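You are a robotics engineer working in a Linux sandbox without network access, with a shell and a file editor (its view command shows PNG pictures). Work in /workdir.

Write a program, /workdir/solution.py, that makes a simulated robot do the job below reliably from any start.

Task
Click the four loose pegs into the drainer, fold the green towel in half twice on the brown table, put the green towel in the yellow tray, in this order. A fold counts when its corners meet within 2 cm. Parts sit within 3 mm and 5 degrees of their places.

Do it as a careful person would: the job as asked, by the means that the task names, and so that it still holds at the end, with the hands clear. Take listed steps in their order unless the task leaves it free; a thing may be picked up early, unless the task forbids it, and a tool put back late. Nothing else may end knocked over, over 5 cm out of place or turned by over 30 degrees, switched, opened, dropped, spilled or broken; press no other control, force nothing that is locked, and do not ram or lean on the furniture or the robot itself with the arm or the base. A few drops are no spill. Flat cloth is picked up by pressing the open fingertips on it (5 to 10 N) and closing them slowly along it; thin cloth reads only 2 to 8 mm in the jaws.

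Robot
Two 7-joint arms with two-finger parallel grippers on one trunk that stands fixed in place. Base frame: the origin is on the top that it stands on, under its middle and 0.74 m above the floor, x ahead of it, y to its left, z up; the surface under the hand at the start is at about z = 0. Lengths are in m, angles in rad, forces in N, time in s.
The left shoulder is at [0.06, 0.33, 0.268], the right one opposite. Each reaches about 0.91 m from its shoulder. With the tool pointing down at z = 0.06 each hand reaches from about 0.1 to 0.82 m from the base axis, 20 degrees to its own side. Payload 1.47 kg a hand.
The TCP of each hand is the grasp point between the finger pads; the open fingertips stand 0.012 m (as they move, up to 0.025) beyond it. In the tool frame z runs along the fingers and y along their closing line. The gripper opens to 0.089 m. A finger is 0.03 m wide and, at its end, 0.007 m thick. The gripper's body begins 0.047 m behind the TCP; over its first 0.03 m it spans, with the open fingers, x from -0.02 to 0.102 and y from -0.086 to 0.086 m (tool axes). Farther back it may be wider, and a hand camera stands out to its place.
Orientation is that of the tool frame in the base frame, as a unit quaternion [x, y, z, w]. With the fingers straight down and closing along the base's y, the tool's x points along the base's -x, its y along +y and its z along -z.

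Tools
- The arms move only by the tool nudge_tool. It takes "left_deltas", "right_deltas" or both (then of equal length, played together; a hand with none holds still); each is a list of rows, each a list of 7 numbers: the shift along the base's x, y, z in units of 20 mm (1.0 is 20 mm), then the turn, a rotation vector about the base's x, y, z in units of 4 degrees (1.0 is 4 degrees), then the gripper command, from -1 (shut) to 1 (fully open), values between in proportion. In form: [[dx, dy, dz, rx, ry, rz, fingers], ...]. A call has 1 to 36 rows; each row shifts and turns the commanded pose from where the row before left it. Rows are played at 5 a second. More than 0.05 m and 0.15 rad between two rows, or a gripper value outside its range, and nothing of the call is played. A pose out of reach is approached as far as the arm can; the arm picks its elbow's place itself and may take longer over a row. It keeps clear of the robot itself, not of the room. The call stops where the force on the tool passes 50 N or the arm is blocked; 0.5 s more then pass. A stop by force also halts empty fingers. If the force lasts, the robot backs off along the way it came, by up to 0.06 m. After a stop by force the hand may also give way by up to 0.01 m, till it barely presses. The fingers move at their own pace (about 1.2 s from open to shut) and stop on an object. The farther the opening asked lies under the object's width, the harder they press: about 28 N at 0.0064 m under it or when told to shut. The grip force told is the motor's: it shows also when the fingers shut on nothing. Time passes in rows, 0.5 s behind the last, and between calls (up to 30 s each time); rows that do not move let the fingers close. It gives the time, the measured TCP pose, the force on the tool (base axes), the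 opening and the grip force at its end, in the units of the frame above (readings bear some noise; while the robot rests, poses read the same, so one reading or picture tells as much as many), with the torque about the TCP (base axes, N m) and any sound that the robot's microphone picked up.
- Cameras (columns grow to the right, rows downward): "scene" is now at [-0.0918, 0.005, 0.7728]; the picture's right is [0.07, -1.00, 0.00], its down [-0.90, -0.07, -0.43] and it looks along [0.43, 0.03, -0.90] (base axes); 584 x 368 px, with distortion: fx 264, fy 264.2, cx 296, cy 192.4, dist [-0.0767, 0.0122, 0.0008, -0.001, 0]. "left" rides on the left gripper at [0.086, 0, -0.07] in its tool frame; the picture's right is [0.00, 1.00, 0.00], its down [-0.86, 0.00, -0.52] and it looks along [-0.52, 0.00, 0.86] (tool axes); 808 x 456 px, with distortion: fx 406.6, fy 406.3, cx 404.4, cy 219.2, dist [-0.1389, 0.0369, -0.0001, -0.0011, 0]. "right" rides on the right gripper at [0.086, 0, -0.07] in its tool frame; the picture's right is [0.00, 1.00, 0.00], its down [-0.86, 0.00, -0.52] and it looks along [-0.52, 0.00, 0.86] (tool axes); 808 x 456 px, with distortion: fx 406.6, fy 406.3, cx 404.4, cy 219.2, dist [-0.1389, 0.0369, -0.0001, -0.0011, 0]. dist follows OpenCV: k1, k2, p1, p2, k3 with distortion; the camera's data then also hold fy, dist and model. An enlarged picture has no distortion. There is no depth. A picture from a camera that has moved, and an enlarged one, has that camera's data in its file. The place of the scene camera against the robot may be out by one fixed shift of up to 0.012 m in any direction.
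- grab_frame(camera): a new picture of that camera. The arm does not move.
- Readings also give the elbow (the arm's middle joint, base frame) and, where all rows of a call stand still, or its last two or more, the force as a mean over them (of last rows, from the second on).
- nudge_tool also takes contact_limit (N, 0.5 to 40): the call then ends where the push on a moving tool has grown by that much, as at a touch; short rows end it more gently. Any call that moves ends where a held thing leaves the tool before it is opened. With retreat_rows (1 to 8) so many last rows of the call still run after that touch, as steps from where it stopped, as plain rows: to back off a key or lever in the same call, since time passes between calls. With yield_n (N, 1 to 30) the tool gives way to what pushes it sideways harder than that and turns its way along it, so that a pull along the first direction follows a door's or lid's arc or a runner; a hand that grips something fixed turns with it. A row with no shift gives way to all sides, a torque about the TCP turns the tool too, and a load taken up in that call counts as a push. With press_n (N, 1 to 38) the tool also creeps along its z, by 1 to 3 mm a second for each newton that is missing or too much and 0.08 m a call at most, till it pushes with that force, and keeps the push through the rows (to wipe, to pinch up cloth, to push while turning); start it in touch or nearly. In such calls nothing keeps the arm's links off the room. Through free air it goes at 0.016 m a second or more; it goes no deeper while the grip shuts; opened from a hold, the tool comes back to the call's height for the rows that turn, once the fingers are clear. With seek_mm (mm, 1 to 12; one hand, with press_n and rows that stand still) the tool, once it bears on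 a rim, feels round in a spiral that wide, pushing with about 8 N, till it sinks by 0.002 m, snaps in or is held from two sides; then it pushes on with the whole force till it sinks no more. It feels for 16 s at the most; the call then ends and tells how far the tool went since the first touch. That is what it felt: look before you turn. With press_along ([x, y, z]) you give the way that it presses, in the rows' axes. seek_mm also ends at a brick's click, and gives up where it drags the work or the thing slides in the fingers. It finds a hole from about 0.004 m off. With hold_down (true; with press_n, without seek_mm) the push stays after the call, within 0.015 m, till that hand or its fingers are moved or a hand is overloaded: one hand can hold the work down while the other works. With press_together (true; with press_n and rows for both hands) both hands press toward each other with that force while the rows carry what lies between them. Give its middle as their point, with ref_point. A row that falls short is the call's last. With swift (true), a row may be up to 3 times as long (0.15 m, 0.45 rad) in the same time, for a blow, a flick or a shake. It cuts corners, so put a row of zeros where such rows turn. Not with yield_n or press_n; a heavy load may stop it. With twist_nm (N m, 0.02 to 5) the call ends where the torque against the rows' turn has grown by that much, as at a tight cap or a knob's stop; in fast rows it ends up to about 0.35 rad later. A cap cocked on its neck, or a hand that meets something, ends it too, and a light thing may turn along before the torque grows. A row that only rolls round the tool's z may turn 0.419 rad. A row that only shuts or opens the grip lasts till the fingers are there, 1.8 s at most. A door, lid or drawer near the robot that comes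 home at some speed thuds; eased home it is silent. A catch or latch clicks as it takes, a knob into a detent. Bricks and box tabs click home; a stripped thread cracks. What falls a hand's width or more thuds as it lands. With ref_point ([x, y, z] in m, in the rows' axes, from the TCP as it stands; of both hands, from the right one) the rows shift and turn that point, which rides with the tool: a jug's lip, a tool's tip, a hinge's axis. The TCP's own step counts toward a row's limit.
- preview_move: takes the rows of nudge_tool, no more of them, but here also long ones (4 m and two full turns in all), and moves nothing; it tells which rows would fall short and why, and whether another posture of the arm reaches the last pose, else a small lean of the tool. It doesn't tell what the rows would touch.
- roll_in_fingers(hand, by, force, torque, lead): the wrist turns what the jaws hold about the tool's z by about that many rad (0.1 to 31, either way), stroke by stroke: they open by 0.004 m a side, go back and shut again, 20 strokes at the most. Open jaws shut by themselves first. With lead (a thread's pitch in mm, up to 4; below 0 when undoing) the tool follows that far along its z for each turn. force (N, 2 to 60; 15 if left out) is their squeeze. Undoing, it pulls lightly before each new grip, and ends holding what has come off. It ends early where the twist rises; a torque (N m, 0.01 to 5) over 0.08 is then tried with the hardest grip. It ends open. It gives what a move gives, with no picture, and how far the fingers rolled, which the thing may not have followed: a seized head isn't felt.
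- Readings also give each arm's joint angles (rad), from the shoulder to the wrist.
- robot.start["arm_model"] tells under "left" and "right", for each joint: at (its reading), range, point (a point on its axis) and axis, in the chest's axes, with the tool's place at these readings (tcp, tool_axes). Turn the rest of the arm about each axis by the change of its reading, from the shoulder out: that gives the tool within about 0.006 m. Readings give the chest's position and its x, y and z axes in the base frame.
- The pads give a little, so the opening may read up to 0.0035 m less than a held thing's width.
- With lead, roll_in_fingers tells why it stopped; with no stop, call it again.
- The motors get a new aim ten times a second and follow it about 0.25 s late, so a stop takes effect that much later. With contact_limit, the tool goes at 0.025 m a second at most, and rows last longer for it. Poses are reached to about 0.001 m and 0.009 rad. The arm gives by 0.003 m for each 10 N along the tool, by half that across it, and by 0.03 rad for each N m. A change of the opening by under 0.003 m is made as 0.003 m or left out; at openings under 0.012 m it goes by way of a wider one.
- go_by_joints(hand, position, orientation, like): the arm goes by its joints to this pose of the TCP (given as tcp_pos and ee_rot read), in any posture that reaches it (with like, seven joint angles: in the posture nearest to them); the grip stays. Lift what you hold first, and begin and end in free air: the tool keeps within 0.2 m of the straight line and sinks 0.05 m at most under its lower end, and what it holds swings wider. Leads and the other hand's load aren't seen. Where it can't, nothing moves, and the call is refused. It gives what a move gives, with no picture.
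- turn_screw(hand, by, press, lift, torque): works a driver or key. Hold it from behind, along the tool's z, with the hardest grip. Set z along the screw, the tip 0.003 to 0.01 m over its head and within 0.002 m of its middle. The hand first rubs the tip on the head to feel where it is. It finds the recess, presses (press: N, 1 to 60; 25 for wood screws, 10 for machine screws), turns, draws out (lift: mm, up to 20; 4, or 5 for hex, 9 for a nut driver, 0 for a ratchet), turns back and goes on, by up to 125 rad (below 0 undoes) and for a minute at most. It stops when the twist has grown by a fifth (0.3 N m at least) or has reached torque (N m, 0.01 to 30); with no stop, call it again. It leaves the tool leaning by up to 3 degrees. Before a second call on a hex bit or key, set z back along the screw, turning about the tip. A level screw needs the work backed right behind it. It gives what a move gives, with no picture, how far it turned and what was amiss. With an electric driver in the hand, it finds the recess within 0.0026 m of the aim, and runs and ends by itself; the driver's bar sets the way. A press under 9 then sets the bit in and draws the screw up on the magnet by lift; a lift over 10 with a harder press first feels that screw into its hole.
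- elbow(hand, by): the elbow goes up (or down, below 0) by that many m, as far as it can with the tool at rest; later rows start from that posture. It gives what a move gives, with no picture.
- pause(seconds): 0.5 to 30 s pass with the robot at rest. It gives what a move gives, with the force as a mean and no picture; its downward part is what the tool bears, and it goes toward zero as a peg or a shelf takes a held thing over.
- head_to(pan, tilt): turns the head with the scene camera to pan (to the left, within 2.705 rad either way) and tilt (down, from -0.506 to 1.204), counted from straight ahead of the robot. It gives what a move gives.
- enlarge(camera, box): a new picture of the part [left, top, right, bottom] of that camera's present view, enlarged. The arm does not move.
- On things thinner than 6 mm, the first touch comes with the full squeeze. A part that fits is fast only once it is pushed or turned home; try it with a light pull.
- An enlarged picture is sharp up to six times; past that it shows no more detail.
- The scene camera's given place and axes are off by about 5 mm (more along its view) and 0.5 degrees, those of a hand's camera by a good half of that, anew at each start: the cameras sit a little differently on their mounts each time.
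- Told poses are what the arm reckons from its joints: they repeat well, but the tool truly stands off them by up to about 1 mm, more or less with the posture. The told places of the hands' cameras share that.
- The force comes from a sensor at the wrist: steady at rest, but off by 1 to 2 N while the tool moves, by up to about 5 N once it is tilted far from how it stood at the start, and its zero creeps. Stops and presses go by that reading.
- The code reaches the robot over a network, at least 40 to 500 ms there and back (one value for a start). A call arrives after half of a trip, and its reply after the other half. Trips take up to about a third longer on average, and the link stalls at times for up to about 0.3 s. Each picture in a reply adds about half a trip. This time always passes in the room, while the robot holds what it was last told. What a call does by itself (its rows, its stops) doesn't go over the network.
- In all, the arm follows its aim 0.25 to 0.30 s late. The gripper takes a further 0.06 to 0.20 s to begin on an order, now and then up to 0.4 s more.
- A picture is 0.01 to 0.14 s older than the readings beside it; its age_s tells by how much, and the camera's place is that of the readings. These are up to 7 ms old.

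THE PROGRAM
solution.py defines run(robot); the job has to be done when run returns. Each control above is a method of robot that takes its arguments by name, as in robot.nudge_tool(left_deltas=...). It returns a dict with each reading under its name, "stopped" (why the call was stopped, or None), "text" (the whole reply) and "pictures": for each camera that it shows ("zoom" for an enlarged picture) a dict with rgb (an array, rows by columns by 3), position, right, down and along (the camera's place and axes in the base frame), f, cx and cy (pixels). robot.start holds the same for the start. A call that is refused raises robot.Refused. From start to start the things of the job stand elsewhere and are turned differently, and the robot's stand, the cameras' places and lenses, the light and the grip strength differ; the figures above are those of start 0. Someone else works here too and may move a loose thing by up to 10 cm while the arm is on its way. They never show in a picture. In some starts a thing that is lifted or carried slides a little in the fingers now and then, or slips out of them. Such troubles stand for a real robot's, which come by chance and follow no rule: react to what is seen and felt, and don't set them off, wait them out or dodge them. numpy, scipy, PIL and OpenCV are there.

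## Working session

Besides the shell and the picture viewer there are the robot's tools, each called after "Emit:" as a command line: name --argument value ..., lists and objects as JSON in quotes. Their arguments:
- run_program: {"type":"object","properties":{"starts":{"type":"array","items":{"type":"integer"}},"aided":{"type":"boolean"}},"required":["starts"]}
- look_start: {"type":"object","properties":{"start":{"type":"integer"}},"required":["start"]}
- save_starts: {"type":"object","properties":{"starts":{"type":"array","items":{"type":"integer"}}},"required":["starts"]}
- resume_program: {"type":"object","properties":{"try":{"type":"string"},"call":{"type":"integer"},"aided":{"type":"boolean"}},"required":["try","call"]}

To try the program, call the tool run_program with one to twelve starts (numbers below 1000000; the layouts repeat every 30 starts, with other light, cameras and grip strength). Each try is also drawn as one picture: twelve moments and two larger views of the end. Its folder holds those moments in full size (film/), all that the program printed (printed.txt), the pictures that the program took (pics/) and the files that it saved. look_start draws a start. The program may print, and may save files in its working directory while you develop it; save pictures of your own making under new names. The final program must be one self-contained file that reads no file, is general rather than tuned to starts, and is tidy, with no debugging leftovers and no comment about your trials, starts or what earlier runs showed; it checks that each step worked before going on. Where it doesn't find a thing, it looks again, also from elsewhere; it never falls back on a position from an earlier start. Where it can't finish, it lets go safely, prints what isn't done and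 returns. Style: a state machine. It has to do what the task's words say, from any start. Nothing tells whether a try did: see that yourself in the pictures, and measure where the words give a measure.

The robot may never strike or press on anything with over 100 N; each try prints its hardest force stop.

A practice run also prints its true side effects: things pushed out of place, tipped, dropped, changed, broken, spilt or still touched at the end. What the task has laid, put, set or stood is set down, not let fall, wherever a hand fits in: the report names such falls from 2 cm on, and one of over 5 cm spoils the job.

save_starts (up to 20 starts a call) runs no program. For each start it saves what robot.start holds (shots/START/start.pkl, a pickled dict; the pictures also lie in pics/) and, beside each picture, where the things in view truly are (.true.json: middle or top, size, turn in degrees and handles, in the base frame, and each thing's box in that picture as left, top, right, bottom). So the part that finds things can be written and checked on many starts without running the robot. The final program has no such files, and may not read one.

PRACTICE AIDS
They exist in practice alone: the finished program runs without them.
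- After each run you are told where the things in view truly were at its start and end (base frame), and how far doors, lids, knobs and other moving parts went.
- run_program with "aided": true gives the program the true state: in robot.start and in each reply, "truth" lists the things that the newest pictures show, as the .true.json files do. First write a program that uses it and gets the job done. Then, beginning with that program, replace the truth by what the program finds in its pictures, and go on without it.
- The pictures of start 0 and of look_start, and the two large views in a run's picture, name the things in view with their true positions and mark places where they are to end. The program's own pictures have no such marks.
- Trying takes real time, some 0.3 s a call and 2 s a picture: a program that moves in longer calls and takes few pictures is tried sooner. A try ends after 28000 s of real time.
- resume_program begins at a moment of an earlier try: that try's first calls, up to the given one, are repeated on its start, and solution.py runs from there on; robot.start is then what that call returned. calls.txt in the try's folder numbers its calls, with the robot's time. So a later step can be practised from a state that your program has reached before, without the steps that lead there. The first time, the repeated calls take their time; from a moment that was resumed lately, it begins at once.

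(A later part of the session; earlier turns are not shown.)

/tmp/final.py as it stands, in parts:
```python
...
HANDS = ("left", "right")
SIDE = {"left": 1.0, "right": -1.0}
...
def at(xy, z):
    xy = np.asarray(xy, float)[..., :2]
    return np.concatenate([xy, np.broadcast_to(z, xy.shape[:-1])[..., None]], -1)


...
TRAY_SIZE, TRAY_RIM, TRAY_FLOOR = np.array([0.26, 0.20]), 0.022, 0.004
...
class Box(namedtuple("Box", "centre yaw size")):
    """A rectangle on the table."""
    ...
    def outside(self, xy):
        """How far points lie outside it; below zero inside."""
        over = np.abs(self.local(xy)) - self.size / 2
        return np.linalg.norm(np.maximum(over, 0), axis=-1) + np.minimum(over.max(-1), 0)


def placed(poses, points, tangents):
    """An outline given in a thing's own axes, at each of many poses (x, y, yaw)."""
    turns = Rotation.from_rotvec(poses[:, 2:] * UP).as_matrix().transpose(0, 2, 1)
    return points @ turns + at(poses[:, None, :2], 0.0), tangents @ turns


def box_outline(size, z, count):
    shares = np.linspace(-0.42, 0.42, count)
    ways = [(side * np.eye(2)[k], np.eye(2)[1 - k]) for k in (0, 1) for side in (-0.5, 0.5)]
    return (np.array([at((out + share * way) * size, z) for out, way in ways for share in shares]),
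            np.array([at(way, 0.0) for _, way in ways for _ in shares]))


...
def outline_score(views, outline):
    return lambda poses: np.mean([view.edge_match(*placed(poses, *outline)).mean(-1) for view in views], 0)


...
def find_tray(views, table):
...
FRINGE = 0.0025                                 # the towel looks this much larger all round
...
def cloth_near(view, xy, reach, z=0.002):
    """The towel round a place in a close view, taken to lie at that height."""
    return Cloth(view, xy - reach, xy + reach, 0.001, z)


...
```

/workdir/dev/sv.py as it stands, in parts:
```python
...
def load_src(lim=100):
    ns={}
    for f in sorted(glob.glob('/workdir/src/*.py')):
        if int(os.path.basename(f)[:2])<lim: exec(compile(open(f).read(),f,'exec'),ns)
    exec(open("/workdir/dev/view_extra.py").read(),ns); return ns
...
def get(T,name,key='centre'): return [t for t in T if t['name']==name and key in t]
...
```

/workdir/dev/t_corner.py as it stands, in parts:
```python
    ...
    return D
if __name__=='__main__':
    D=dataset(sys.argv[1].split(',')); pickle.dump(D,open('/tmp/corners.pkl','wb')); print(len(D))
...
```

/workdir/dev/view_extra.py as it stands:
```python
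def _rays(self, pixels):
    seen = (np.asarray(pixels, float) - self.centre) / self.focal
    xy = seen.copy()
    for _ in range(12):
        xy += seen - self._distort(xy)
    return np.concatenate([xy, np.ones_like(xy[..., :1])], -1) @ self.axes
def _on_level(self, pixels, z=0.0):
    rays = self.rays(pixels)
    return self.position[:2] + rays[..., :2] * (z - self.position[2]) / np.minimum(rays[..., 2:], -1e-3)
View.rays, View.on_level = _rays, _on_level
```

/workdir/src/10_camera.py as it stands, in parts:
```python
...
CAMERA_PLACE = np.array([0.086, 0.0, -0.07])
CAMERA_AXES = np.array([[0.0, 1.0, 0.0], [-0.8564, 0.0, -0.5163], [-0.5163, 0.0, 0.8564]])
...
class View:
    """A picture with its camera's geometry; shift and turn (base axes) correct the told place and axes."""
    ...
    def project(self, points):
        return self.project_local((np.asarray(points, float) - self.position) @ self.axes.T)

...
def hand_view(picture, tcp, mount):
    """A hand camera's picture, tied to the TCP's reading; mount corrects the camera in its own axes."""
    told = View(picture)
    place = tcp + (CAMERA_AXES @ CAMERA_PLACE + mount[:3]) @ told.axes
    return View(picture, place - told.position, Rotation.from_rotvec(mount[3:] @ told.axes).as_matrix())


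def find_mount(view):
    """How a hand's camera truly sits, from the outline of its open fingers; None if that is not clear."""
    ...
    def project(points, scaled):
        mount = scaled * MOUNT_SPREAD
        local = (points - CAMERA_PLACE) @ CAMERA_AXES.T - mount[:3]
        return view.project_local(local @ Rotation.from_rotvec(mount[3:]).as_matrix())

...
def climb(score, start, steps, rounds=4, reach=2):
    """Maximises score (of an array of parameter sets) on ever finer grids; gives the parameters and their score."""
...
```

Emit:
run_program --starts '[432,433,434,435,436,437,438,439,440,441,442,443]'

```text
start 432: the program ran to its end; ended at 2481 s after 1276 calls; force stops 0; side effects: none; picture: runs/074_start432/film.png
truly, at the start (base frame, m): drainer peg middle [0.465, -0.405, 0.061], turned 110.0 degrees; drainer peg middle [0.418, -0.422, 0.061], turned 110.0 degrees; drainer peg middle [0.448, -0.358, 0.061], turned 110.0 degrees; drainer peg middle [0.401, -0.375, 0.061], turned 110.0 degrees; green towel middle [0.289, -0.156, 0.021], its own corners [[0.39, -0.126, 0.001], [0.291, -0.111, 0.001], [0.165, -0.193, 0.001], [0.258, -0.128, 0.041]], 21% lying open; brown table top [0.165, -0.17, 0.0], turned -90.0 degrees; yellow tray top [0.246, 0.11, 0.004], turned -57.0 degrees; yellow tray middle [0.246, 0.11, 0.011], turned 123.0 degrees; glassware drainer middle [0.225, -0.455, 0.064], turned 90.0 degrees; peg block middle [0.433, -0.39, 0.01], turned 110.0 degrees
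truly, at the end (base frame, m): drainer peg middle [0.225, -0.484, 0.073], turned 94.0 degrees; drainer peg middle [0.281, -0.426, 0.073], turned 103.0 degrees; drainer peg middle [0.225, -0.426, 0.073], turned 82.0 degrees; drainer peg middle [0.281, -0.484, 0.073], turned 82.0 degrees; green towel middle [0.341, -0.019, 0.003], its own corners [[0.476, -0.192, 0.007], [0.263, -0.157, 0.002], [0.284, 0.156, 0.003], [0.43, 0.159, 0.001]], 79% lying open; brown table top [0.165, -0.17, 0.0], turned -90.0 degrees; yellow tray top [0.38, 0.347, 0.004], turned 2.0 degrees; yellow tray middle [0.38, 0.347, 0.011], turned -178.0 degrees; peg block middle [0.433, -0.39, 0.01], turned 110.0 degrees; glassware drainer middle [0.225, -0.455, 0.064], turned 90.0 degrees
setback: the towel's end does not lie on the tray's rim
setback: the towel's end does not lie on the tray's rim
setback: the towel's end does not lie on the tray's rim
not done: the towel does not lie folded twice in the tray; the tray has not been slid back to its place

start 433: the program ran to its end; ended at 937 s after 513 calls; force stops 0; side effects: none; picture: runs/074_start433/film.png
truly, at the start (base frame, m): drainer peg middle [0.007, 0.182, 0.061], turned -99.0 degrees; drainer peg middle [0.057, 0.174, 0.061], turned -99.0 degrees; drainer peg middle [-0.001, 0.132, 0.061], turned -99.0 degrees; drainer peg middle [0.048, 0.124, 0.061], turned -99.0 degrees; green towel middle [0.22, -0.077, 0.025], its own corners [[0.113, -0.133, 0.001], [0.209, -0.131, 0.001], [0.339, -0.073, 0.001], [0.244, -0.117, 0.02]], 19% lying open; brown table top [0.285, -0.08, 0.0], turned 90.0 degrees; yellow tray top [0.273, -0.448, 0.004], turned 80.0 degrees; glassware drainer middle [0.225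, 0.205, 0.064], turned -90.0 degrees
truly, at the end (base frame, m): drainer peg middle [0.224, 0.234, 0.073], turned -45.0 degrees; drainer peg middle [0.225, 0.176, 0.073], turned -54.0 degrees; drainer peg middle [0.169, 0.234, 0.073], turned -58.0 degrees; drainer peg middle [0.169, 0.177, 0.073], turned -64.0 degrees; green towel middle [0.271, -0.452, 0.008], its own corners [[0.172, -0.502, 0.007], [0.176, -0.496, 0.005], [0.174, -0.506, 0.01], [0.172, -0.504, 0.008]], 27% lying open; brown table top [0.285, -0.08, 0.0], turned 90.0 degrees; yellow tray top [0.279, -0.449, 0.004], turned 80.0 degrees; yellow tray middle [0.279, -0.449, 0.011], turned -100.0 degrees; glassware drainer middle [0.225, 0.205, 0.064], turned -90.0 degrees; peg block middle [0.027, 0.153, 0.01], turned -99.0 degrees
done

start 434: the program ran to its end; ended at 1027 s after 555 calls; force stops 0; side effects: none; picture: runs/074_start434/film.png
truly, at the start (base frame, m): drainer peg middle [0.387, -0.091, 0.061], turned 64.0 degrees; drainer peg middle [0.342, -0.069, 0.061], turned 64.0 degrees; drainer peg middle [0.409, -0.046, 0.061], turned 64.0 degrees; drainer peg middle [0.364, -0.024, 0.061], turned 64.0 degrees; green towel middle [0.267, 0.146, 0.023], its own corners [[0.362, 0.146, 0.001], [0.285, 0.2, 0.001], [0.154, 0.177, 0.001], [0.224, 0.198, 0.013]], 20% lying open; brown table top [0.115, 0.18, 0.0], turned -90.0 degrees; peg block middle [0.376, -0.058, 0.01], turned 64.0 degrees; glassware drainer middle [0.175, -0.105, 0.064], turned 90.0 degrees; yellow tray middle [0.236, 0.528, 0.011], turned 99.0 degrees
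truly, at the end (base frame, m): drainer peg middle [0.175, -0.076, 0.073], turned 93.0 degrees; drainer peg middle [0.231, -0.076, 0.073], turned 76.0 degrees; drainer peg middle [0.231, -0.133, 0.073], turned 74.0 degrees; drainer peg middle [0.175, -0.134, 0.073], turned 76.0 degrees; green towel middle [0.239, 0.539, 0.007], its own corners [[0.143, 0.588, 0.019], [0.142, 0.588, 0.016], [0.143, 0.59, 0.012], [0.143, 0.59, 0.011]], 27% lying open; brown table top [0.115, 0.18, 0.0], turned -90.0 degrees; yellow tray top [0.24, 0.536, 0.004], turned -80.0 degrees; yellow tray middle [0.24, 0.536, 0.011], turned 100.0 degrees; peg block middle [0.376, -0.057, 0.01], turned 64.0 degrees; glassware drainer middle [0.175, -0.105, 0.064], turned 90.0 degrees
setback: the towel's end is not held by all its layers, lying flat
done

start 435: the program ran to its end; ended at 1648 s after 883 calls; force stops 0; side effects: none; picture: runs/074_start435/film.png
truly, at the start (base frame, m): drainer peg middle [0.03, 0.146, 0.061], turned -92.0 degrees; drainer peg middle [0.08, 0.144, 0.061], turned -92.0 degrees; drainer peg middle [0.028, 0.096, 0.061], turned -92.0 degrees; drainer peg middle [0.078, 0.095, 0.061], turned -92.0 degrees; green towel middle [0.236, -0.116, 0.022], its own corners [[0.126, -0.159, 0.001], [0.215, -0.166, 0.001], [0.358, -0.126, 0.001], [0.257, -0.147, 0.037]], 19% lying open; brown table top [0.285, -0.18, 0.0], turned 90.0 degrees; yellow tray middle [0.291, -0.439, 0.011], turned -75.0 degrees; glassware drainer middle [0.225, 0.105, 0.064], turned -90.0 degrees
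truly, at the end (base frame, m): drainer peg middle [0.169, 0.134, 0.073], turned -52.0 degrees; drainer peg middle [0.225, 0.134, 0.073], turned -35.0 degrees; drainer peg middle [0.169, 0.076, 0.073], turned -58.0 degrees; drainer peg middle [0.225, 0.076, 0.073], turned -65.0 degrees; green towel middle [0.305, -0.435, 0.008], its own corners [[0.378, -0.351, 0.007], [0.374, -0.355, 0.009], [0.377, -0.351, 0.005], [0.375, -0.347, 0.006]], 27% lying open; brown table top [0.285, -0.18, 0.0], turned 90.0 degrees; yellow tray top [0.299, -0.444, 0.004], turned 105.0 degrees; yellow tray middle [0.299, -0.444, 0.011], turned -75.0 degrees; glassware drainer middle [0.225, 0.105, 0.064], turned -90.0 degrees; peg block middle [0.055, 0.12, 0.01], turned -92.0 degrees
setback: the towel's end is not held by all its layers, lying flat
done

start 436: the program ran to its end; ended at 1141 s after 722 calls; force stops 0; side effects: none; picture: runs/074_start436/film.png
truly, at the start (base frame, m): drainer peg middle [0.46, -0.504, 0.061], turned 83.0 degrees; drainer peg middle [0.411, -0.498, 0.061], turned 83.0 degrees; drainer peg middle [0.467, -0.454, 0.061], turned 83.0 degrees; drainer peg middle [0.417, -0.448, 0.061], turned 83.0 degrees; green towel middle [0.313, -0.308, 0.022], its own corners [[0.411, -0.287, 0.001], [0.339, -0.25, 0.001], [0.203, -0.32, 0.001], [0.254, -0.272, 0.019]], 20% lying open; brown table top [0.165, -0.27, 0.0], turned -90.0 degrees; yellow tray top [0.316, 0.042, 0.004], turned -112.0 degrees; peg block middle [0.439, -0.476, 0.01], turned 83.0 degrees; yellow tray middle [0.316, 0.042, 0.011], turned 68.0 degrees
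truly, at the end (base frame, m): drainer peg middle [0.225, -0.526, 0.073], turned 56.0 degrees; drainer peg middle [0.281, -0.584, 0.073], turned 58.0 degrees; drainer peg middle [0.281, -0.526, 0.073], turned 60.0 degrees; drainer peg middle [0.225, -0.584, 0.073], turned 45.0 degrees; green towel middle [0.328, 0.034, 0.008], its own corners [[0.386, -0.058, 0.009], [0.386, -0.057, 0.005], [0.386, -0.059, 0.016], [0.389, -0.057, 0.012]], 27% lying open; brown table top [0.165, -0.27, 0.0], turned -90.0 degrees; yellow tray top [0.324, 0.033, 0.004], turned -112.0 degrees; peg block middle [0.438, -0.476, 0.01], turned 83.0 degrees; glassware drainer middle [0.225, -0.555, 0.064], turned 90.0 degrees; yellow tray middle [0.324, 0.033, 0.011], turned 68.0 degrees
setback: the towel's end does not lie on the tray's rim
done

start 437: the program ran to its end; ended at 814 s after 419 calls; force stops 0; side effects: none; picture: runs/074_start437/film.png
truly, at the start (base frame, m): drainer peg middle [0.395, -0.541, 0.061], turned 95.0 degrees; drainer peg middle [0.345, -0.545, 0.061], turned 95.0 degrees; drainer peg middle [0.391, -0.491, 0.061], turned 95.0 degrees; drainer peg middle [0.341, -0.495, 0.061], turned 95.0 degrees; green towel middle [0.266, -0.268, 0.018], its own corners [[0.37, -0.22, 0.001], [0.274, -0.216, 0.001], [0.161, -0.239, 0.001], [0.22, -0.265, 0.029]], 20% lying open; brown table top [0.115, -0.22, 0.0], turned -90.0 degrees; yellow tray top [0.23, 0.111, 0.004], turned -58.0 degrees; peg block middle [0.368, -0.518, 0.01], turned 95.0 degrees; glassware drainer middle [0.175, -0.505, 0.064], turned 90.0 degrees; yellow tray middle [0.23, 0.111, 0.011], turned 122.0 degrees
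truly, at the end (base frame, m): drainer peg middle [0.231, -0.534, 0.073], turned 80.0 degrees; drainer peg middle [0.175, -0.476, 0.073], turned 81.0 degrees; drainer peg middle [0.175, -0.535, 0.073], turned 60.0 degrees; drainer peg middle [0.231, -0.476, 0.073], turned 86.0 degrees; green towel middle [0.231, 0.102, 0.008], its own corners [[0.125, 0.11, 0.012], [0.129, 0.113, 0.01], [0.118, 0.114, 0.009], [0.119, 0.114, 0.007]], 27% lying open; brown table top [0.115, -0.22, 0.0], turned -90.0 degrees; yellow tray top [0.238, 0.104, 0.004], turned -58.0 degrees; peg block middle [0.368, -0.518, 0.01], turned 95.0 degrees; glassware drainer middle [0.175, -0.505, 0.064], turned 90.0 degrees; yellow tray middle [0.238, 0.104, 0.011], turned 122.0 degrees
done

start 438: the program ran to its end; ended at 669 s after 376 calls; force stops 0; side effects: none; picture: runs/074_start438/film.png
truly, at the start (base frame, m): drainer peg middle [0.422, -0.423, 0.061], turned 75.0 degrees; drainer peg middle [0.373, -0.411, 0.061], turned 75.0 degrees; drainer peg middle [0.434, -0.375, 0.061], turned 75.0 degrees; drainer peg middle [0.386, -0.362, 0.061], turned 75.0 degrees; green towel middle [0.267, -0.285, 0.022], its own corners [[0.369, -0.24, 0.001], [0.276, -0.226, 0.001], [0.153, -0.289, 0.001], [0.231, -0.258, 0.033]], 20% lying open; brown table top [0.165, -0.22, 0.0], turned -90.0 degrees; yellow tray top [0.227, 0.017, 0.004], turned -85.0 degrees; peg block middle [0.404, -0.393, 0.01], turned 75.0 degrees; yellow tray middle [0.227, 0.017, 0.011], turned 95.0 degrees
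truly, at the end (base frame, m): drainer peg middle [0.225, -0.534, 0.073], turned 38.0 degrees; drainer peg middle [0.281, -0.476, 0.073], turned 57.0 degrees; drainer peg middle [0.225, -0.476, 0.073], turned 38.0 degrees; drainer peg middle [0.281, -0.534, 0.073], turned 36.0 degrees; green towel middle [0.227, 0.01, 0.008], its own corners [[0.134, 0.062, 0.005], [0.137, 0.068, 0.006], [0.127, 0.066, 0.007], [0.138, 0.066, 0.013]], 27% lying open; brown table top [0.165, -0.22, 0.0], turned -90.0 degrees; yellow tray top [0.23, 0.008, 0.004], turned -84.0 degrees; peg block middle [0.404, -0.393, 0.01], turned 75.0 degrees; glassware drainer middle [0.225, -0.505, 0.064], turned 90.0 degrees; yellow tray middle [0.23, 0.008, 0.011], turned 96.0 degrees
done

start 439: the program ran to its end; ended at 2530 s after 1461 calls; force stops 0; side effects: none; picture: runs/074_start439/film.png
truly, at the start (base frame, m): drainer peg middle [0.442, -0.469, 0.061], turned 74.0 degrees; drainer peg middle [0.394, -0.456, 0.061], turned 74.0 degrees; drainer peg middle [0.455, -0.421, 0.061], turned 74.0 degrees; drainer peg middle [0.407, -0.407, 0.061], turned 74.0 degrees; green towel middle [0.248, -0.207, 0.022], its own corners [[0.343, -0.173, 0.001], [0.254, -0.157, 0.001], [0.129, -0.213, 0.001], [0.191, -0.189, 0.025]], 18% lying open; brown table top [0.165, -0.12, 0.0], turned -90.0 degrees; yellow tray top [0.226, 0.123, 0.004], turned -80.0 degrees; peg block middle [0.424, -0.438, 0.01], turned 74.0 degrees; glassware drainer middle [0.225, -0.405, 0.064], turned 90.0 degrees; yellow tray middle [0.226, 0.123, 0.011], turned 100.0 degrees
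truly, at the end (base frame, m): drainer peg middle [0.225, -0.434, 0.073], turned 73.0 degrees; drainer peg middle [0.281, -0.376, 0.073], turned 91.0 degrees; drainer peg middle [0.225, -0.376, 0.073], turned 54.0 degrees; drainer peg middle [0.281, -0.434, 0.073], turned 61.0 degrees; green towel middle [0.229, 0.119, 0.008], its own corners [[0.122, 0.159, 0.005], [0.147, 0.152, 0.009], [0.133, 0.17, 0.012], [0.147, 0.176, 0.009]], 27% lying open; brown table top [0.165, -0.12, 0.0], turned -90.0 degrees; yellow tray top [0.23, 0.117, 0.004], turned -80.0 degrees; peg block middle [0.425, -0.438, 0.01], turned 74.0 degrees; glassware drainer middle [0.225, -0.405, 0.064], turned 90.0 degrees; yellow tray middle [0.23, 0.117, 0.011], turned 100.0 degrees
setback: the towel's end does not lie on the tray's rim
setback: the towel's end does not lie on the tray's rim
setback: the towel's end does not lie on the tray's rim
setback: the towel's end does not lie on the tray's rim
setback: the towel's end does not lie on the tray's rim
done

start 440: the program ran to its end; ended at 931 s after 495 calls; force stops 0; side effects: none; picture: runs/074_start440/film.png
truly, at the start (base frame, m): drainer peg middle [0.034, 0.163, 0.061], turned -79.0 degrees; drainer peg middle [0.083, 0.172, 0.061], turned -79.0 degrees; drainer peg middle [0.043, 0.113, 0.061], turned -79.0 degrees; drainer peg middle [0.092, 0.123, 0.061], turned -79.0 degrees; green towel middle [0.223, 0.011, 0.02], its own corners [[0.119, -0.006, 0.001], [0.211, -0.045, 0.001], [0.344, -0.012, 0.001], [0.256, -0.032, 0.036]], 20% lying open; brown table top [0.285, -0.08, 0.0], turned 90.0 degrees; yellow tray top [0.301, -0.403, 0.004], turned 105.0 degrees; glassware drainer middle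 [0.225, 0.205, 0.064], turned -90.0 degrees; yellow tray middle [0.301, -0.403, 0.011], turned -75.0 degrees; peg block middle [0.063, 0.143, 0.01], turned -79.0 degrees
truly, at the end (base frame, m): drainer peg middle [0.224, 0.234, 0.073], turned -12.0 degrees; drainer peg middle [0.169, 0.234, 0.073], turned -38.0 degrees; drainer peg middle [0.225, 0.176, 0.073], turned -28.0 degrees; drainer peg middle [0.169, 0.176, 0.073], turned -52.0 degrees; green towel middle [0.314, -0.404, 0.007], its own corners [[0.384, -0.326, 0.005], [0.385, -0.32, 0.006], [0.385, -0.321, 0.01], [0.384, -0.319, 0.011]], 27% lying open; brown table top [0.285, -0.08, 0.0], turned 90.0 degrees; yellow tray top [0.31, -0.408, 0.004], turned 105.0 degrees; yellow tray middle [0.31, -0.408, 0.011], turned -75.0 degrees; glassware drainer middle [0.225, 0.205, 0.064], turned -90.0 degrees; peg block middle [0.063, 0.143, 0.01], turned -79.0 degrees
done

start 441: the program ran to its end; ended at 1414 s after 703 calls; force stops 0; side effects: none; picture: runs/074_start441/film.png
truly, at the start (base frame, m): drainer peg middle [0.42, -0.352, 0.061], turned 99.0 degrees; drainer peg middle [0.371, -0.36, 0.061], turned 99.0 degrees; drainer peg middle [0.412, -0.302, 0.061], turned 99.0 degrees; drainer peg middle [0.363, -0.31, 0.061], turned 99.0 degrees; green towel middle [0.209, -0.192, 0.018], its own corners [[0.312, -0.163, 0.001], [0.216, -0.128, 0.001], [0.105, -0.147, 0.001], [0.157, -0.176, 0.03]], 22% lying open; brown table top [0.165, -0.12, 0.0], turned -90.0 degrees; yellow tray top [0.246, 0.102, 0.004], turned -81.0 degrees; peg block middle [0.392, -0.331, 0.01], turned 99.0 degrees; glassware drainer middle [0.225, -0.405, 0.064], turned 90.0 degrees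; yellow tray middle [0.246, 0.102, 0.011], turned 99.0 degrees
truly, at the end (base frame, m): drainer peg middle [0.225, -0.376, 0.073], turned 88.0 degrees; drainer peg middle [0.281, -0.376, 0.073], turned 93.0 degrees; drainer peg middle [0.281, -0.434, 0.073], turned 70.0 degrees; drainer peg middle [0.225, -0.434, 0.073], turned 64.0 degrees; green towel middle [0.247, 0.092, 0.008], its own corners [[0.145, 0.139, 0.007], [0.149, 0.126, 0.005], [0.149, 0.139, 0.01], [0.145, 0.138, 0.008]], 27% lying open; brown table top [0.165, -0.12, 0.0], turned -90.0 degrees; yellow tray top [0.252, 0.094, 0.004], turned -81.0 degrees; peg block middle [0.392, -0.331, 0.01], turned 99.0 degrees; glassware drainer middle [0.225, -0.405, 0.064], turned 90.0 degrees; yellow tray middle [0.252, 0.094, 0.011], turned 99.0 degrees
setback: the towel's end does not lie on the tray's rim
done

start 442: the program ran to its end; ended at 511 s after 317 calls; force stops 0; side effects: none; picture: runs/074_start442/film.png
truly, at the start (base frame, m): drainer peg middle [0.021, 0.176, 0.061], turned -109.0 degrees; drainer peg middle [0.068, 0.16, 0.061], turned -109.0 degrees; drainer peg middle [0.004, 0.129, 0.061], turned -109.0 degrees; drainer peg middle [0.051, 0.113, 0.061], turned -109.0 degrees; green towel middle [0.25, -0.082, 0.021], its own corners [[0.157, -0.08, 0.001], [0.245, -0.133, 0.001], [0.377, -0.078, 0.001], [0.288, -0.133, 0.003]], 20% lying open; yellow tray top [0.29, -0.394, 0.004], turned 115.0 degrees; yellow tray middle [0.29, -0.394, 0.011], turned -65.0 degrees; glassware drainer middle [0.225, 0.205, 0.064], turned -90.0 degrees
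truly, at the end (base frame, m): drainer peg middle [0.226, 0.176, 0.073], turned -49.0 degrees; drainer peg middle [0.225, 0.234, 0.073], turned -50.0 degrees; drainer peg middle [0.169, 0.176, 0.073], turned -83.0 degrees; drainer peg middle [0.169, 0.234, 0.073], turned -58.0 degrees; green towel middle [0.303, -0.397, 0.008], its own corners [[0.356, -0.305, 0.005], [0.352, -0.305, 0.006], [0.357, -0.294, 0.007], [0.352, -0.299, 0.009]], 27% lying open; brown table top [0.285, -0.08, 0.0], turned 90.0 degrees; yellow tray top [0.299, -0.398, 0.004], turned 116.0 degrees; yellow tray middle [0.299, -0.398, 0.011], turned -64.0 degrees; glassware drainer middle [0.225, 0.205, 0.064], turned -90.0 degrees; peg block middle [0.036, 0.144, 0.01], turned -109.0 degrees
done

start 443: the program ran to its end; ended at 1491 s after 838 calls; force stops 0; side effects: none; picture: runs/074_start443/film.png
truly, at the start (base frame, m): drainer peg middle [0.374, -0.402, 0.061], turned 65.0 degrees; drainer peg middle [0.329, -0.381, 0.061], turned 65.0 degrees; drainer peg middle [0.395, -0.357, 0.061], turned 65.0 degrees; drainer peg middle [0.35, -0.336, 0.061], turned 65.0 degrees; green towel middle [0.175, -0.182, 0.021], its own corners [[0.283, -0.152, 0.001], [0.181, -0.135, 0.001], [0.055, -0.152, 0.001], [0.129, -0.153, 0.023]], 20% lying open; brown table top [0.115, -0.17, 0.0], turned -90.0 degrees; yellow tray top [0.299, 0.158, 0.004], turned -79.0 degrees; peg block middle [0.362, -0.369, 0.01], turned 65.0 degrees; glassware drainer middle [0.175, -0.455, 0.064], turned 90.0 degrees; yellow tray middle [0.299, 0.158, 0.011], turned 101.0 degrees
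truly, at the end (base frame, m): drainer peg middle [0.175, -0.484, 0.073], turned 23.0 degrees; drainer peg middle [0.175, -0.426, 0.073], turned 36.0 degrees; drainer peg middle [0.231, -0.484, 0.073], turned 29.0 degrees; drainer peg middle [0.231, -0.426, 0.073], turned 39.0 degrees; green towel middle [0.299, 0.151, 0.008], its own corners [[0.199, 0.199, 0.011], [0.201, 0.197, 0.008], [0.2, 0.2, 0.014], [0.199, 0.198, 0.012]], 26% lying open; brown table top [0.115, -0.17, 0.0], turned -90.0 degrees; yellow tray top [0.305, 0.151, 0.004], turned -80.0 degrees; peg block middle [0.363, -0.369, 0.01], turned 65.0 degrees; glassware drainer middle [0.175, -0.455, 0.064], turned 90.0 degrees; yellow tray middle [0.305, 0.151, 0.011], turned 100.0 degrees
setback: the towel's end does not lie on the tray's rim
setback: the towel's end is not held by all its layers, lying flat
done
```

```bash
cd /workdir; ls runs/074_start439 runs/074_start439/pics | head -30; ls runs/074_start439/pics | wc -l; cat runs/074_start439/printed.txt; cat runs/074_start439/pics/$(ls runs/074_start439/pics | grep json | sed -n 60p); uptime; nproc
```

```text
runs/074_start439:
calls.txt
film
film.png
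pics
printed.txt
solution.py

runs/074_start439/pics:
000_left.json
000_left.png
000_right.json
000_right.png
000_scene.json
000_scene.png
006_left.json
006_left.png
007_right.json
007_right.png
010_left.json
010_left.png
011_right.json
011_right.png
012_scene.json
012_scene.png
016_right.json
016_right.png
019_right.json
019_right.png
022_right.json
520
setback: the towel's end does not lie on the tray's rim
setback: the towel's end does not lie on the tray's rim
setback: the towel's end does not lie on the tray's rim
setback: the towel's end does not lie on the tray's rim
setback: the towel's end does not lie on the tray's rim
done
{"position": [0.5448, 0.0742, 0.469], "right": [-0.0016, -1.0, 0.001], "down": [-0.8553, 0.0018, 0.5183], "along": [-0.5183, 0.0001, -0.8553], "f": 406.6, "cx": 404.4, "cy": 219.2, "fy": 406.3, "dist": [-0.1389, 0.0369, -0.0001, -0.0011, 0], "model": "radial", "age_s": 0.026} 00:56:51 up 20:00,  0 users,  load average: 0.00, 0.00, 0.00
2
```

```bash
cd /workdir && cat > dev/pics.py <<'EOF'
import glob,json,os,cv2,numpy as np
def pics(run):
    out=[]
    for f in sorted(glob.glob(f'/workdir/runs/{run}/pics/*.json'),key=lambda f:int(os.path.basename(f).split('_')[0])):
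        n,cam=os.path.basename(f)[:-5].split('_',1); out.append((int(n),cam,json.load(open(f)),f[:-5]+'.png'))
    return out
def sheet(items,cols,w,out='/workdir/view/a.png'):
    ims=[]
    for label,path in items:
        im=cv2.imread(path) if isinstance(path,str) else path; im=cv2.resize(im,(w,int(w*456/808)),interpolation=cv2.INTER_AREA); cv2.putText(im,label,(4,16),0,.5,(0,0,255),2); ims.append(im)
    ims+=[ims[0]*0]*(-len(ims)%cols); cv2.imwrite(out,np.vstack([np.hstack(ims[i:i+cols]) for i in range(0,len(ims),cols)]))
def draws(run):
    "groups of pictures taken in draw_back: low camera looking toward -x"
    P=pics(run); groups=[]
    for i,(n,cam,j,p) in enumerate(P):
        if cam in('left','right') and abs(j['position'][2]-.245)<.03 and abs(j['right'][1])>.95 and i>=2 and (groups and groups[-1][-1]==i-1 and n-P[i-1][0]<=4 and cam==P[i-1][1] or (abs(P[i-1][2]['right'][0])>.9 and abs(P[i-1][2]['position'][2]-.245)<.03 and P[i-1][1]=='right' and n-P[i-1][0]>15)):
            if groups and groups[-1][-1]==i-1: groups[-1].append(i)
            else: groups.append([i])
    return P,groups
EOF
cd dev && python - <<'EOF'
from pics import *
it=[]
for s in range(432,444):
    P,G=draws(f'074_start{s}'); print(s,[[P[i][0] for i in g] for g in G])
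    if s in(432,439,436,441,443):
        for g in G:
            for i in g: it.append((f'{s}:{P[i][0]}',P[i][3]))
print(len(it)); sheet(it[:36],6,320)
EOF
```

```text
432 [[289, 292, 295, 298, 301], [476, 479, 482, 485, 488], [1161, 1164, 1167, 1170]]
433 [[502, 506]]
434 [[344, 347, 351, 354], [540, 543, 546, 549]]
435 [[704, 707], [875, 879, 882, 885]]
436 [[369, 372, 375, 378], [707, 710, 713, 716]]
437 [[401, 404]]
438 [[350, 353, 356, 359]]
439 [[256, 259, 262, 265, 268], [408, 411, 414], [556, 559, 562, 565], [727, 730, 733, 736], [1094, 1097, 1100, 1103], [1466, 1469, 1473]]
440 [[485, 488]]
441 [[352, 355, 358, 361, 364], [698, 701, 704]]
442 [[290, 294, 297]]
443 [[328, 331, 334], [619], [837, 840]]
59
```

View /workdir/view/a.png

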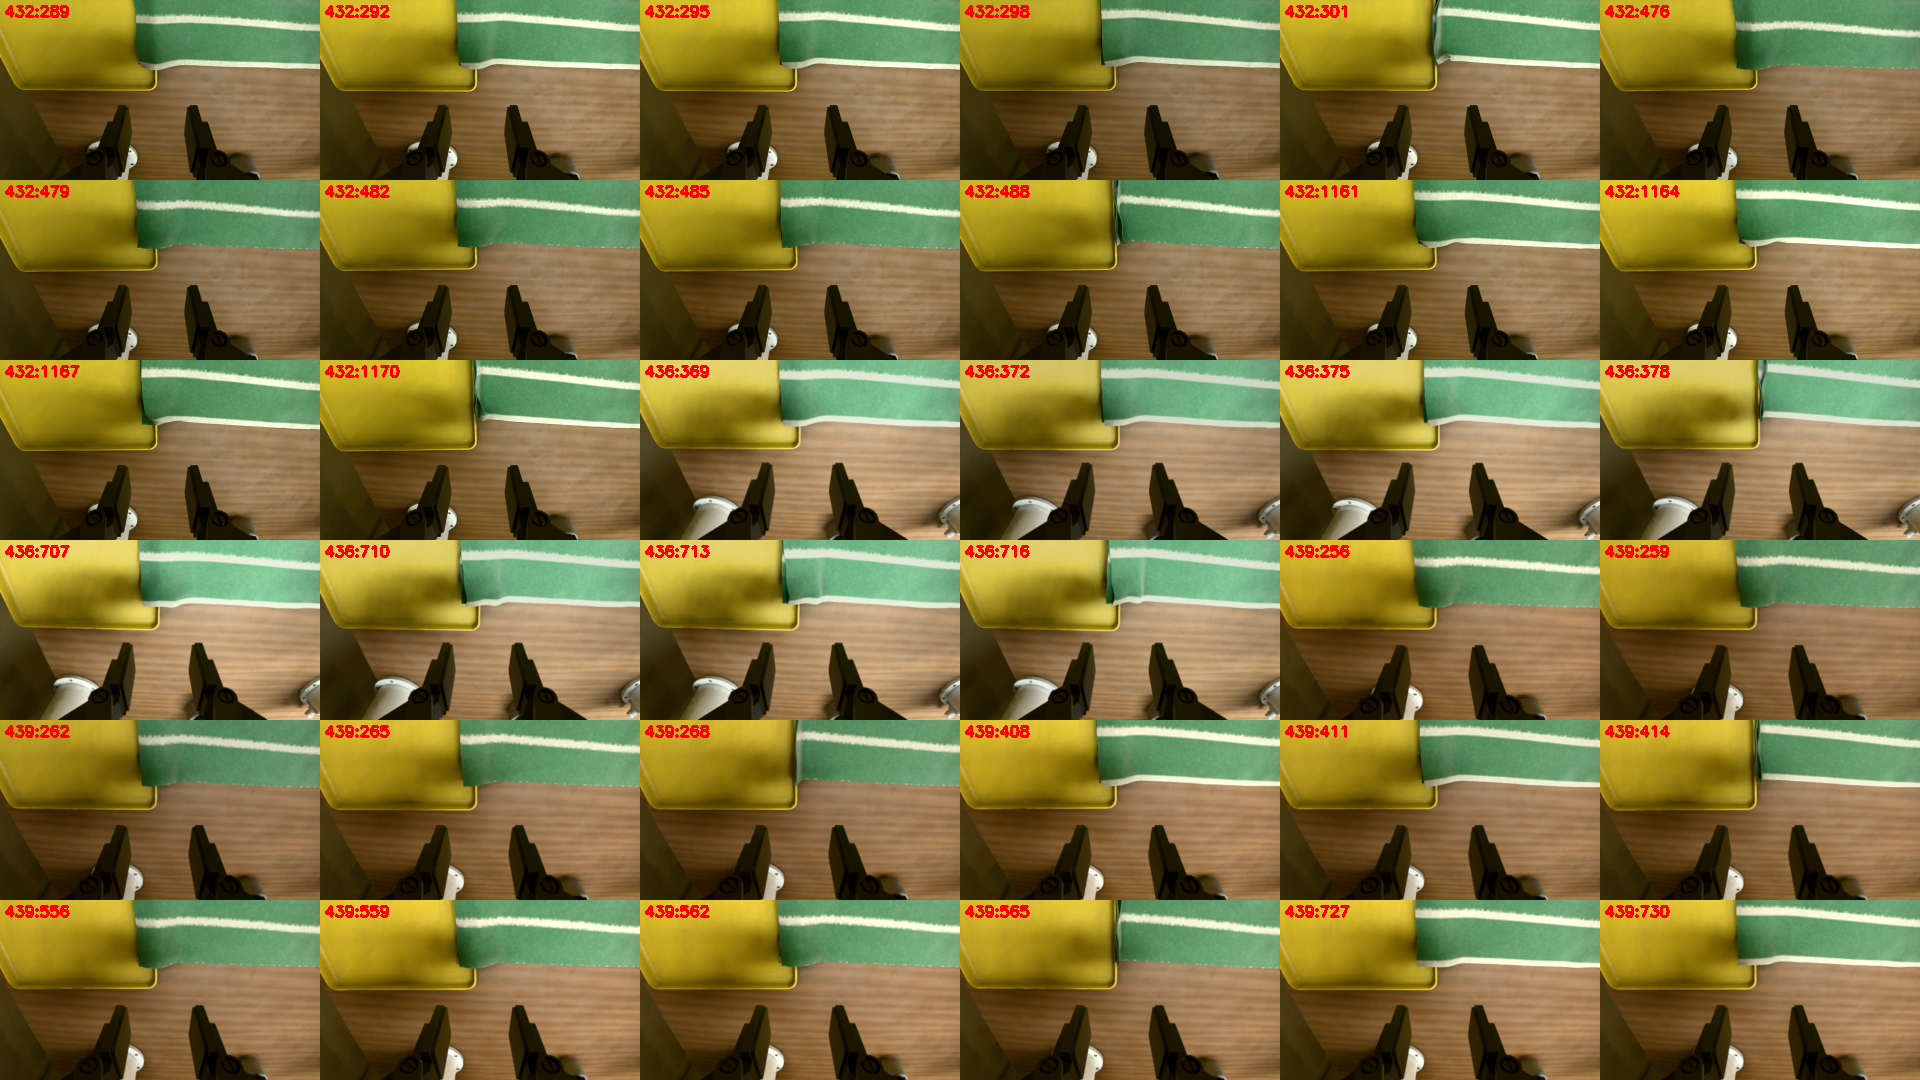

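```bash
cd /workdir/dev && cat > over.py <<'EOF'
from pics import *
from sv import *
import re
ns=load_src(); globals().update({k:v for k,v in ns.items() if not k.startswith('__') and k not in('run',)})
def told(j,p): return dict(j,rgb=cv2.imread(p)[...,::-1])
def measure(view,hand,tray0):
    "overhang by the old way with a tray fitted in this very picture"
    rim=outline_score([view],box_outline(TRAY_SIZE,TRAY_RIM,24))
    pose,q=climb(rim,(*tray0.centre,tray0.yaw),(.0012,.0012,.01),3,5); tray=Box(pose[:2],pose[2],TRAY_SIZE)
    toward=np.array([0,-SIDE[hand]]); out=[]
    for t in (tray0,tray):
        edge=t.centre+toward*.13; corner=np.array([t.centre[0]+.055-.123,edge[1]])-.015*toward; along=np.array([1.,0])
        side,end=(cloth_near(view,corner,.15,h) for h in(.0125,.025))
        c=corner+(side.edge(corner,toward,along,(.015,.055),.035)+FRINGE+.05)*along
        pl=c+(end.edge(c,along,toward,(-.035,.015),.04)+FRINGE)*toward
        pts=pl+np.arange(-.45,.1,.0005)[:,None]*toward; ins=pts[t.outside(pts)<0]
        out.append((ins[-1]-pl)@toward if len(ins) else np.nan)
    return out,tray
if __name__=='__main__':
  for run in [f'074_start{s}' for s in range(432,444)]:
    P,G=draws(run); mount={}
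    for n,cam,j,p in P[3:12]:
        if cam in HANDS and cam not in mount:
            m=find_mount(View(told(j,p)))
            if m is not None: mount[cam]=m
    def hv(i):
        n,cam,j,p=P[i]; pic=told(j,p); v=View(pic); tcp=v.position-(CAMERA_AXES@CAMERA_PLACE)@v.axes
        return hand_view(pic,tcp,mount.get(cam,np.zeros(6)))
    table=Box(np.array([.2,0]),0,np.array([1.,2.]))
    for g in G:
        hand=P[g[0]][1]; tray=find_tray([hv(g[0]-5)],table)
        if tray is None: print(run,'no tray'); continue
        ms=[measure(hv(i),hand,tray)[0] for i in g]
        nxt=[P[i][0] for i in range(g[-1]+1,min(g[-1]+9,len(P)))]
        print(run[9:],P[g[0]][0],' '.join(f'{a*1000:.1f}/{b*1000:.1f}' for a,b in ms),'| next',[n-P[g[-1]][0] for n in nxt])
EOF
time PYTHONPATH=.:$PYTHONPATH python over.py
```

```text
432 289 25.5/30.0 23.0/28.0 21.0/26.0 17.0/22.0 3.5/-2.0 | next [11, 13, 15, 19, 29, 38, 48, 56]
432 476 25.5/29.5 24.5/29.5 22.5/27.5 19.5/25.5 -1.5/-5.5 | next [11, 13, 15, 19, 31, 34, 46, 50]
432 1161 28.5/28.5 26.0/27.5 21.5/22.5 2.0/-6.0 | next [10, 12, 14, 18, 27, 36, 46, 60]
433 502 17.0/17.0 12.0/12.0 | next [7, 10, 20, 30, 33, 47, 48, 61]
434 344 19.5/25.5 20.5/26.5 17.5/22.5 14.5/20.0 | next [7, 10, 30, 32, 34, 39, 51, 54]
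434 540 18.5/23.5 18.0/24.5 17.5/23.5 14.5/20.5 | next [7, 10, 21, 31, 34, 49, 50, 63]
435 704 20.0/20.0 9.0/9.0 | next [7, 10, 30, 32, 34, 38, 49, 52]
435 875 21.0/21.0 20.0/21.0 17.0/17.0 14.0/13.0 | next [7, 10, 20, 23, 32, 35, 50, 51]
436 369 22.5/24.5 20.5/23.0 18.0/20.5 -6.0/-5.0 | next [11, 13, 15, 19, 29, 38, 49, 63]
436 707 24.0/25.0 24.0/26.0 22.0/23.0 17.0/17.0 | next [7, 10, 20, 23, 33, 36, 50, 51]
437 401 17.0/21.5 15.0/19.0 | next [7, 11, 21, 24, 34, 37, 52, 53]
438 350 26.5/27.0 23.5/24.5 18.5/17.5 16.0/15.0 | next [7, 11, 21, 24, 34, 37, 52, 53]
439 256 23.0/24.0 21.0/22.0 19.0/20.0 17.0/17.5 -2.5/-3.0 | next [11, 13, 15, 20, 29, 42, 47, 49]
439 408 20.5/21.5 18.5/18.5 -3.0/-3.0 | next [11, 13, 15, 19, 31, 34, 47, 52]
439 556 22.5/23.5 20.5/22.5 18.5/20.5 -2.5/-1.5 | next [11, 13, 15, 19, 31, 34, 46, 50]
439 727 23.5/24.0 21.5/20.5 18.5/19.0 -1.0/-4.0 | next [10, 12, 14, 18, 28, 37, 46, 62]
439 1094 23.5/24.5 19.5/20.5 16.5/17.5 -2.0/-3.5 | next [11, 13, 15, 19, 30, 33, 45, 50]
439 1466 22.5/23.5 19.5/20.5 11.5/13.0 | next [7, 10, 20, 23, 32, 35, 49, 50]
440 485 20.0/20.0 13.0/12.5 | next [7, 10, 21, 30, 33, 48, 49, 61]
441 352 25.5/25.5 23.5/24.0 21.5/22.0 18.5/18.5 -3.0/-2.5 | next [11, 13, 15, 19, 31, 34, 44, 56]
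441 698 24.5/25.0 21.5/21.5 3.0/4.5 | next [8, 11, 21, 30, 33, 48, 49, 61]
442 290 24.5/23.5 21.5/21.5 16.5/16.5 | next [7, 10, 21, 31, 34, 49, 50, 62]
443 328 22.0/27.0 18.0/22.0 -4.5/-1.0 | next [10, 13, 15, 19, 28, 38, 47, 62]
443 619 16.5/20.5 | next [7, 10, 27, 29, 31, 36, 47, 50]
443 837 18.5/22.5 15.5/20.5 | next [7, 10, 21, 30, 33, 47, 48, 61]
real	0m13.957s
user	0m12.963s
sys	0m1.052s
```

```bash
cd /workdir/dev && cat > over2.py <<'EOF'
from over import *
it=[]
for run,k in (('074_start432',0),('074_start434',0),('074_start443',1),('074_start437',0),('074_start439',0),('074_start440',0)):
    P,G=draws(run); mount={}
    for n,cam,j,p in P[3:12]:
        if cam in HANDS and cam not in mount:
            m=find_mount(View(told(j,p)))
            if m is not None: mount[cam]=m
    def hv(i):
        n,cam,j,p=P[i]; pic=told(j,p); v=View(pic); tcp=v.position-(CAMERA_AXES@CAMERA_PLACE)@v.axes
        return hand_view(pic,tcp,mount.get(cam,np.zeros(6)))
    table=Box(np.array([.2,0]),0,np.array([1.,2.])); g=G[k]; hand=P[g[0]][1]; v0=hv(g[0]-5); t0=find_tray([v0],table); v=hv(g[0]); _,t1=measure(v,hand,t0)
    print(run,list(mount),P[g[0]-5][:2],t0.centre,t0.yaw,t1.centre-t0.centre,t1.yaw-t0.yaw)
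    for vv in (v0,v):
        im=cv2.resize(vv.rgb[...,::-1].copy(),None,fx=2,fy=2)
        for t,c in((t0,(0,0,255)),(t1,(255,0,0))):
            pts=placed(np.array([[*t.centre,t.yaw]]),*box_outline(TRAY_SIZE,TRAY_RIM,24))[0][0]
            for q in vv.project(pts): cv2.circle(im,tuple(int(x) for x in np.clip(q*2+.5,-1e4,1e4)),2,c,-1)
        c=vv.project(at(t0.centre+(-.05,-SIDE[hand]*.09),.02))*2; x,y=np.clip(c-(404,228),0,(808,456)).astype(int)
        it.append((run[9:],im[y:y+456,x:x+808]))
sheet(it,4,480)
EOF
PYTHONPATH=.:$PYTHONPATH python over2.py
```

```text
074_start432 ['right'] (255, 'left') [0.368   0.34425] 1.5682029118347833 [-0.0009 -0.0048] -0.0024999999999999467
074_start434 ['left', 'right'] (311, 'left') [0.34725 0.59825] 1.5744529118347832 [ 0.0009 -0.006 ] 0.0
074_start443 ['right'] (586, 'left') [0.35225 0.34275] 1.5807029118347833 [ 0.0015 -0.0045] 0.0
074_start437 ['left', 'right'] (368, 'left') [0.34525 0.2935 ] 1.568202911834783 [ 0.0018 -0.0033] 0.00749999999999984
074_start439 ['left', 'right'] (222, 'left') [0.3695 0.3615] 1.5671397417550101 [ 0.0009 -0.0012] -0.007500000000000062
074_start440 ['left', 'right'] (452, 'right') [ 0.36575 -0.46075] 1.5733897417550098 [ 0.003  -0.0006] -0.0024999999999999467
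```

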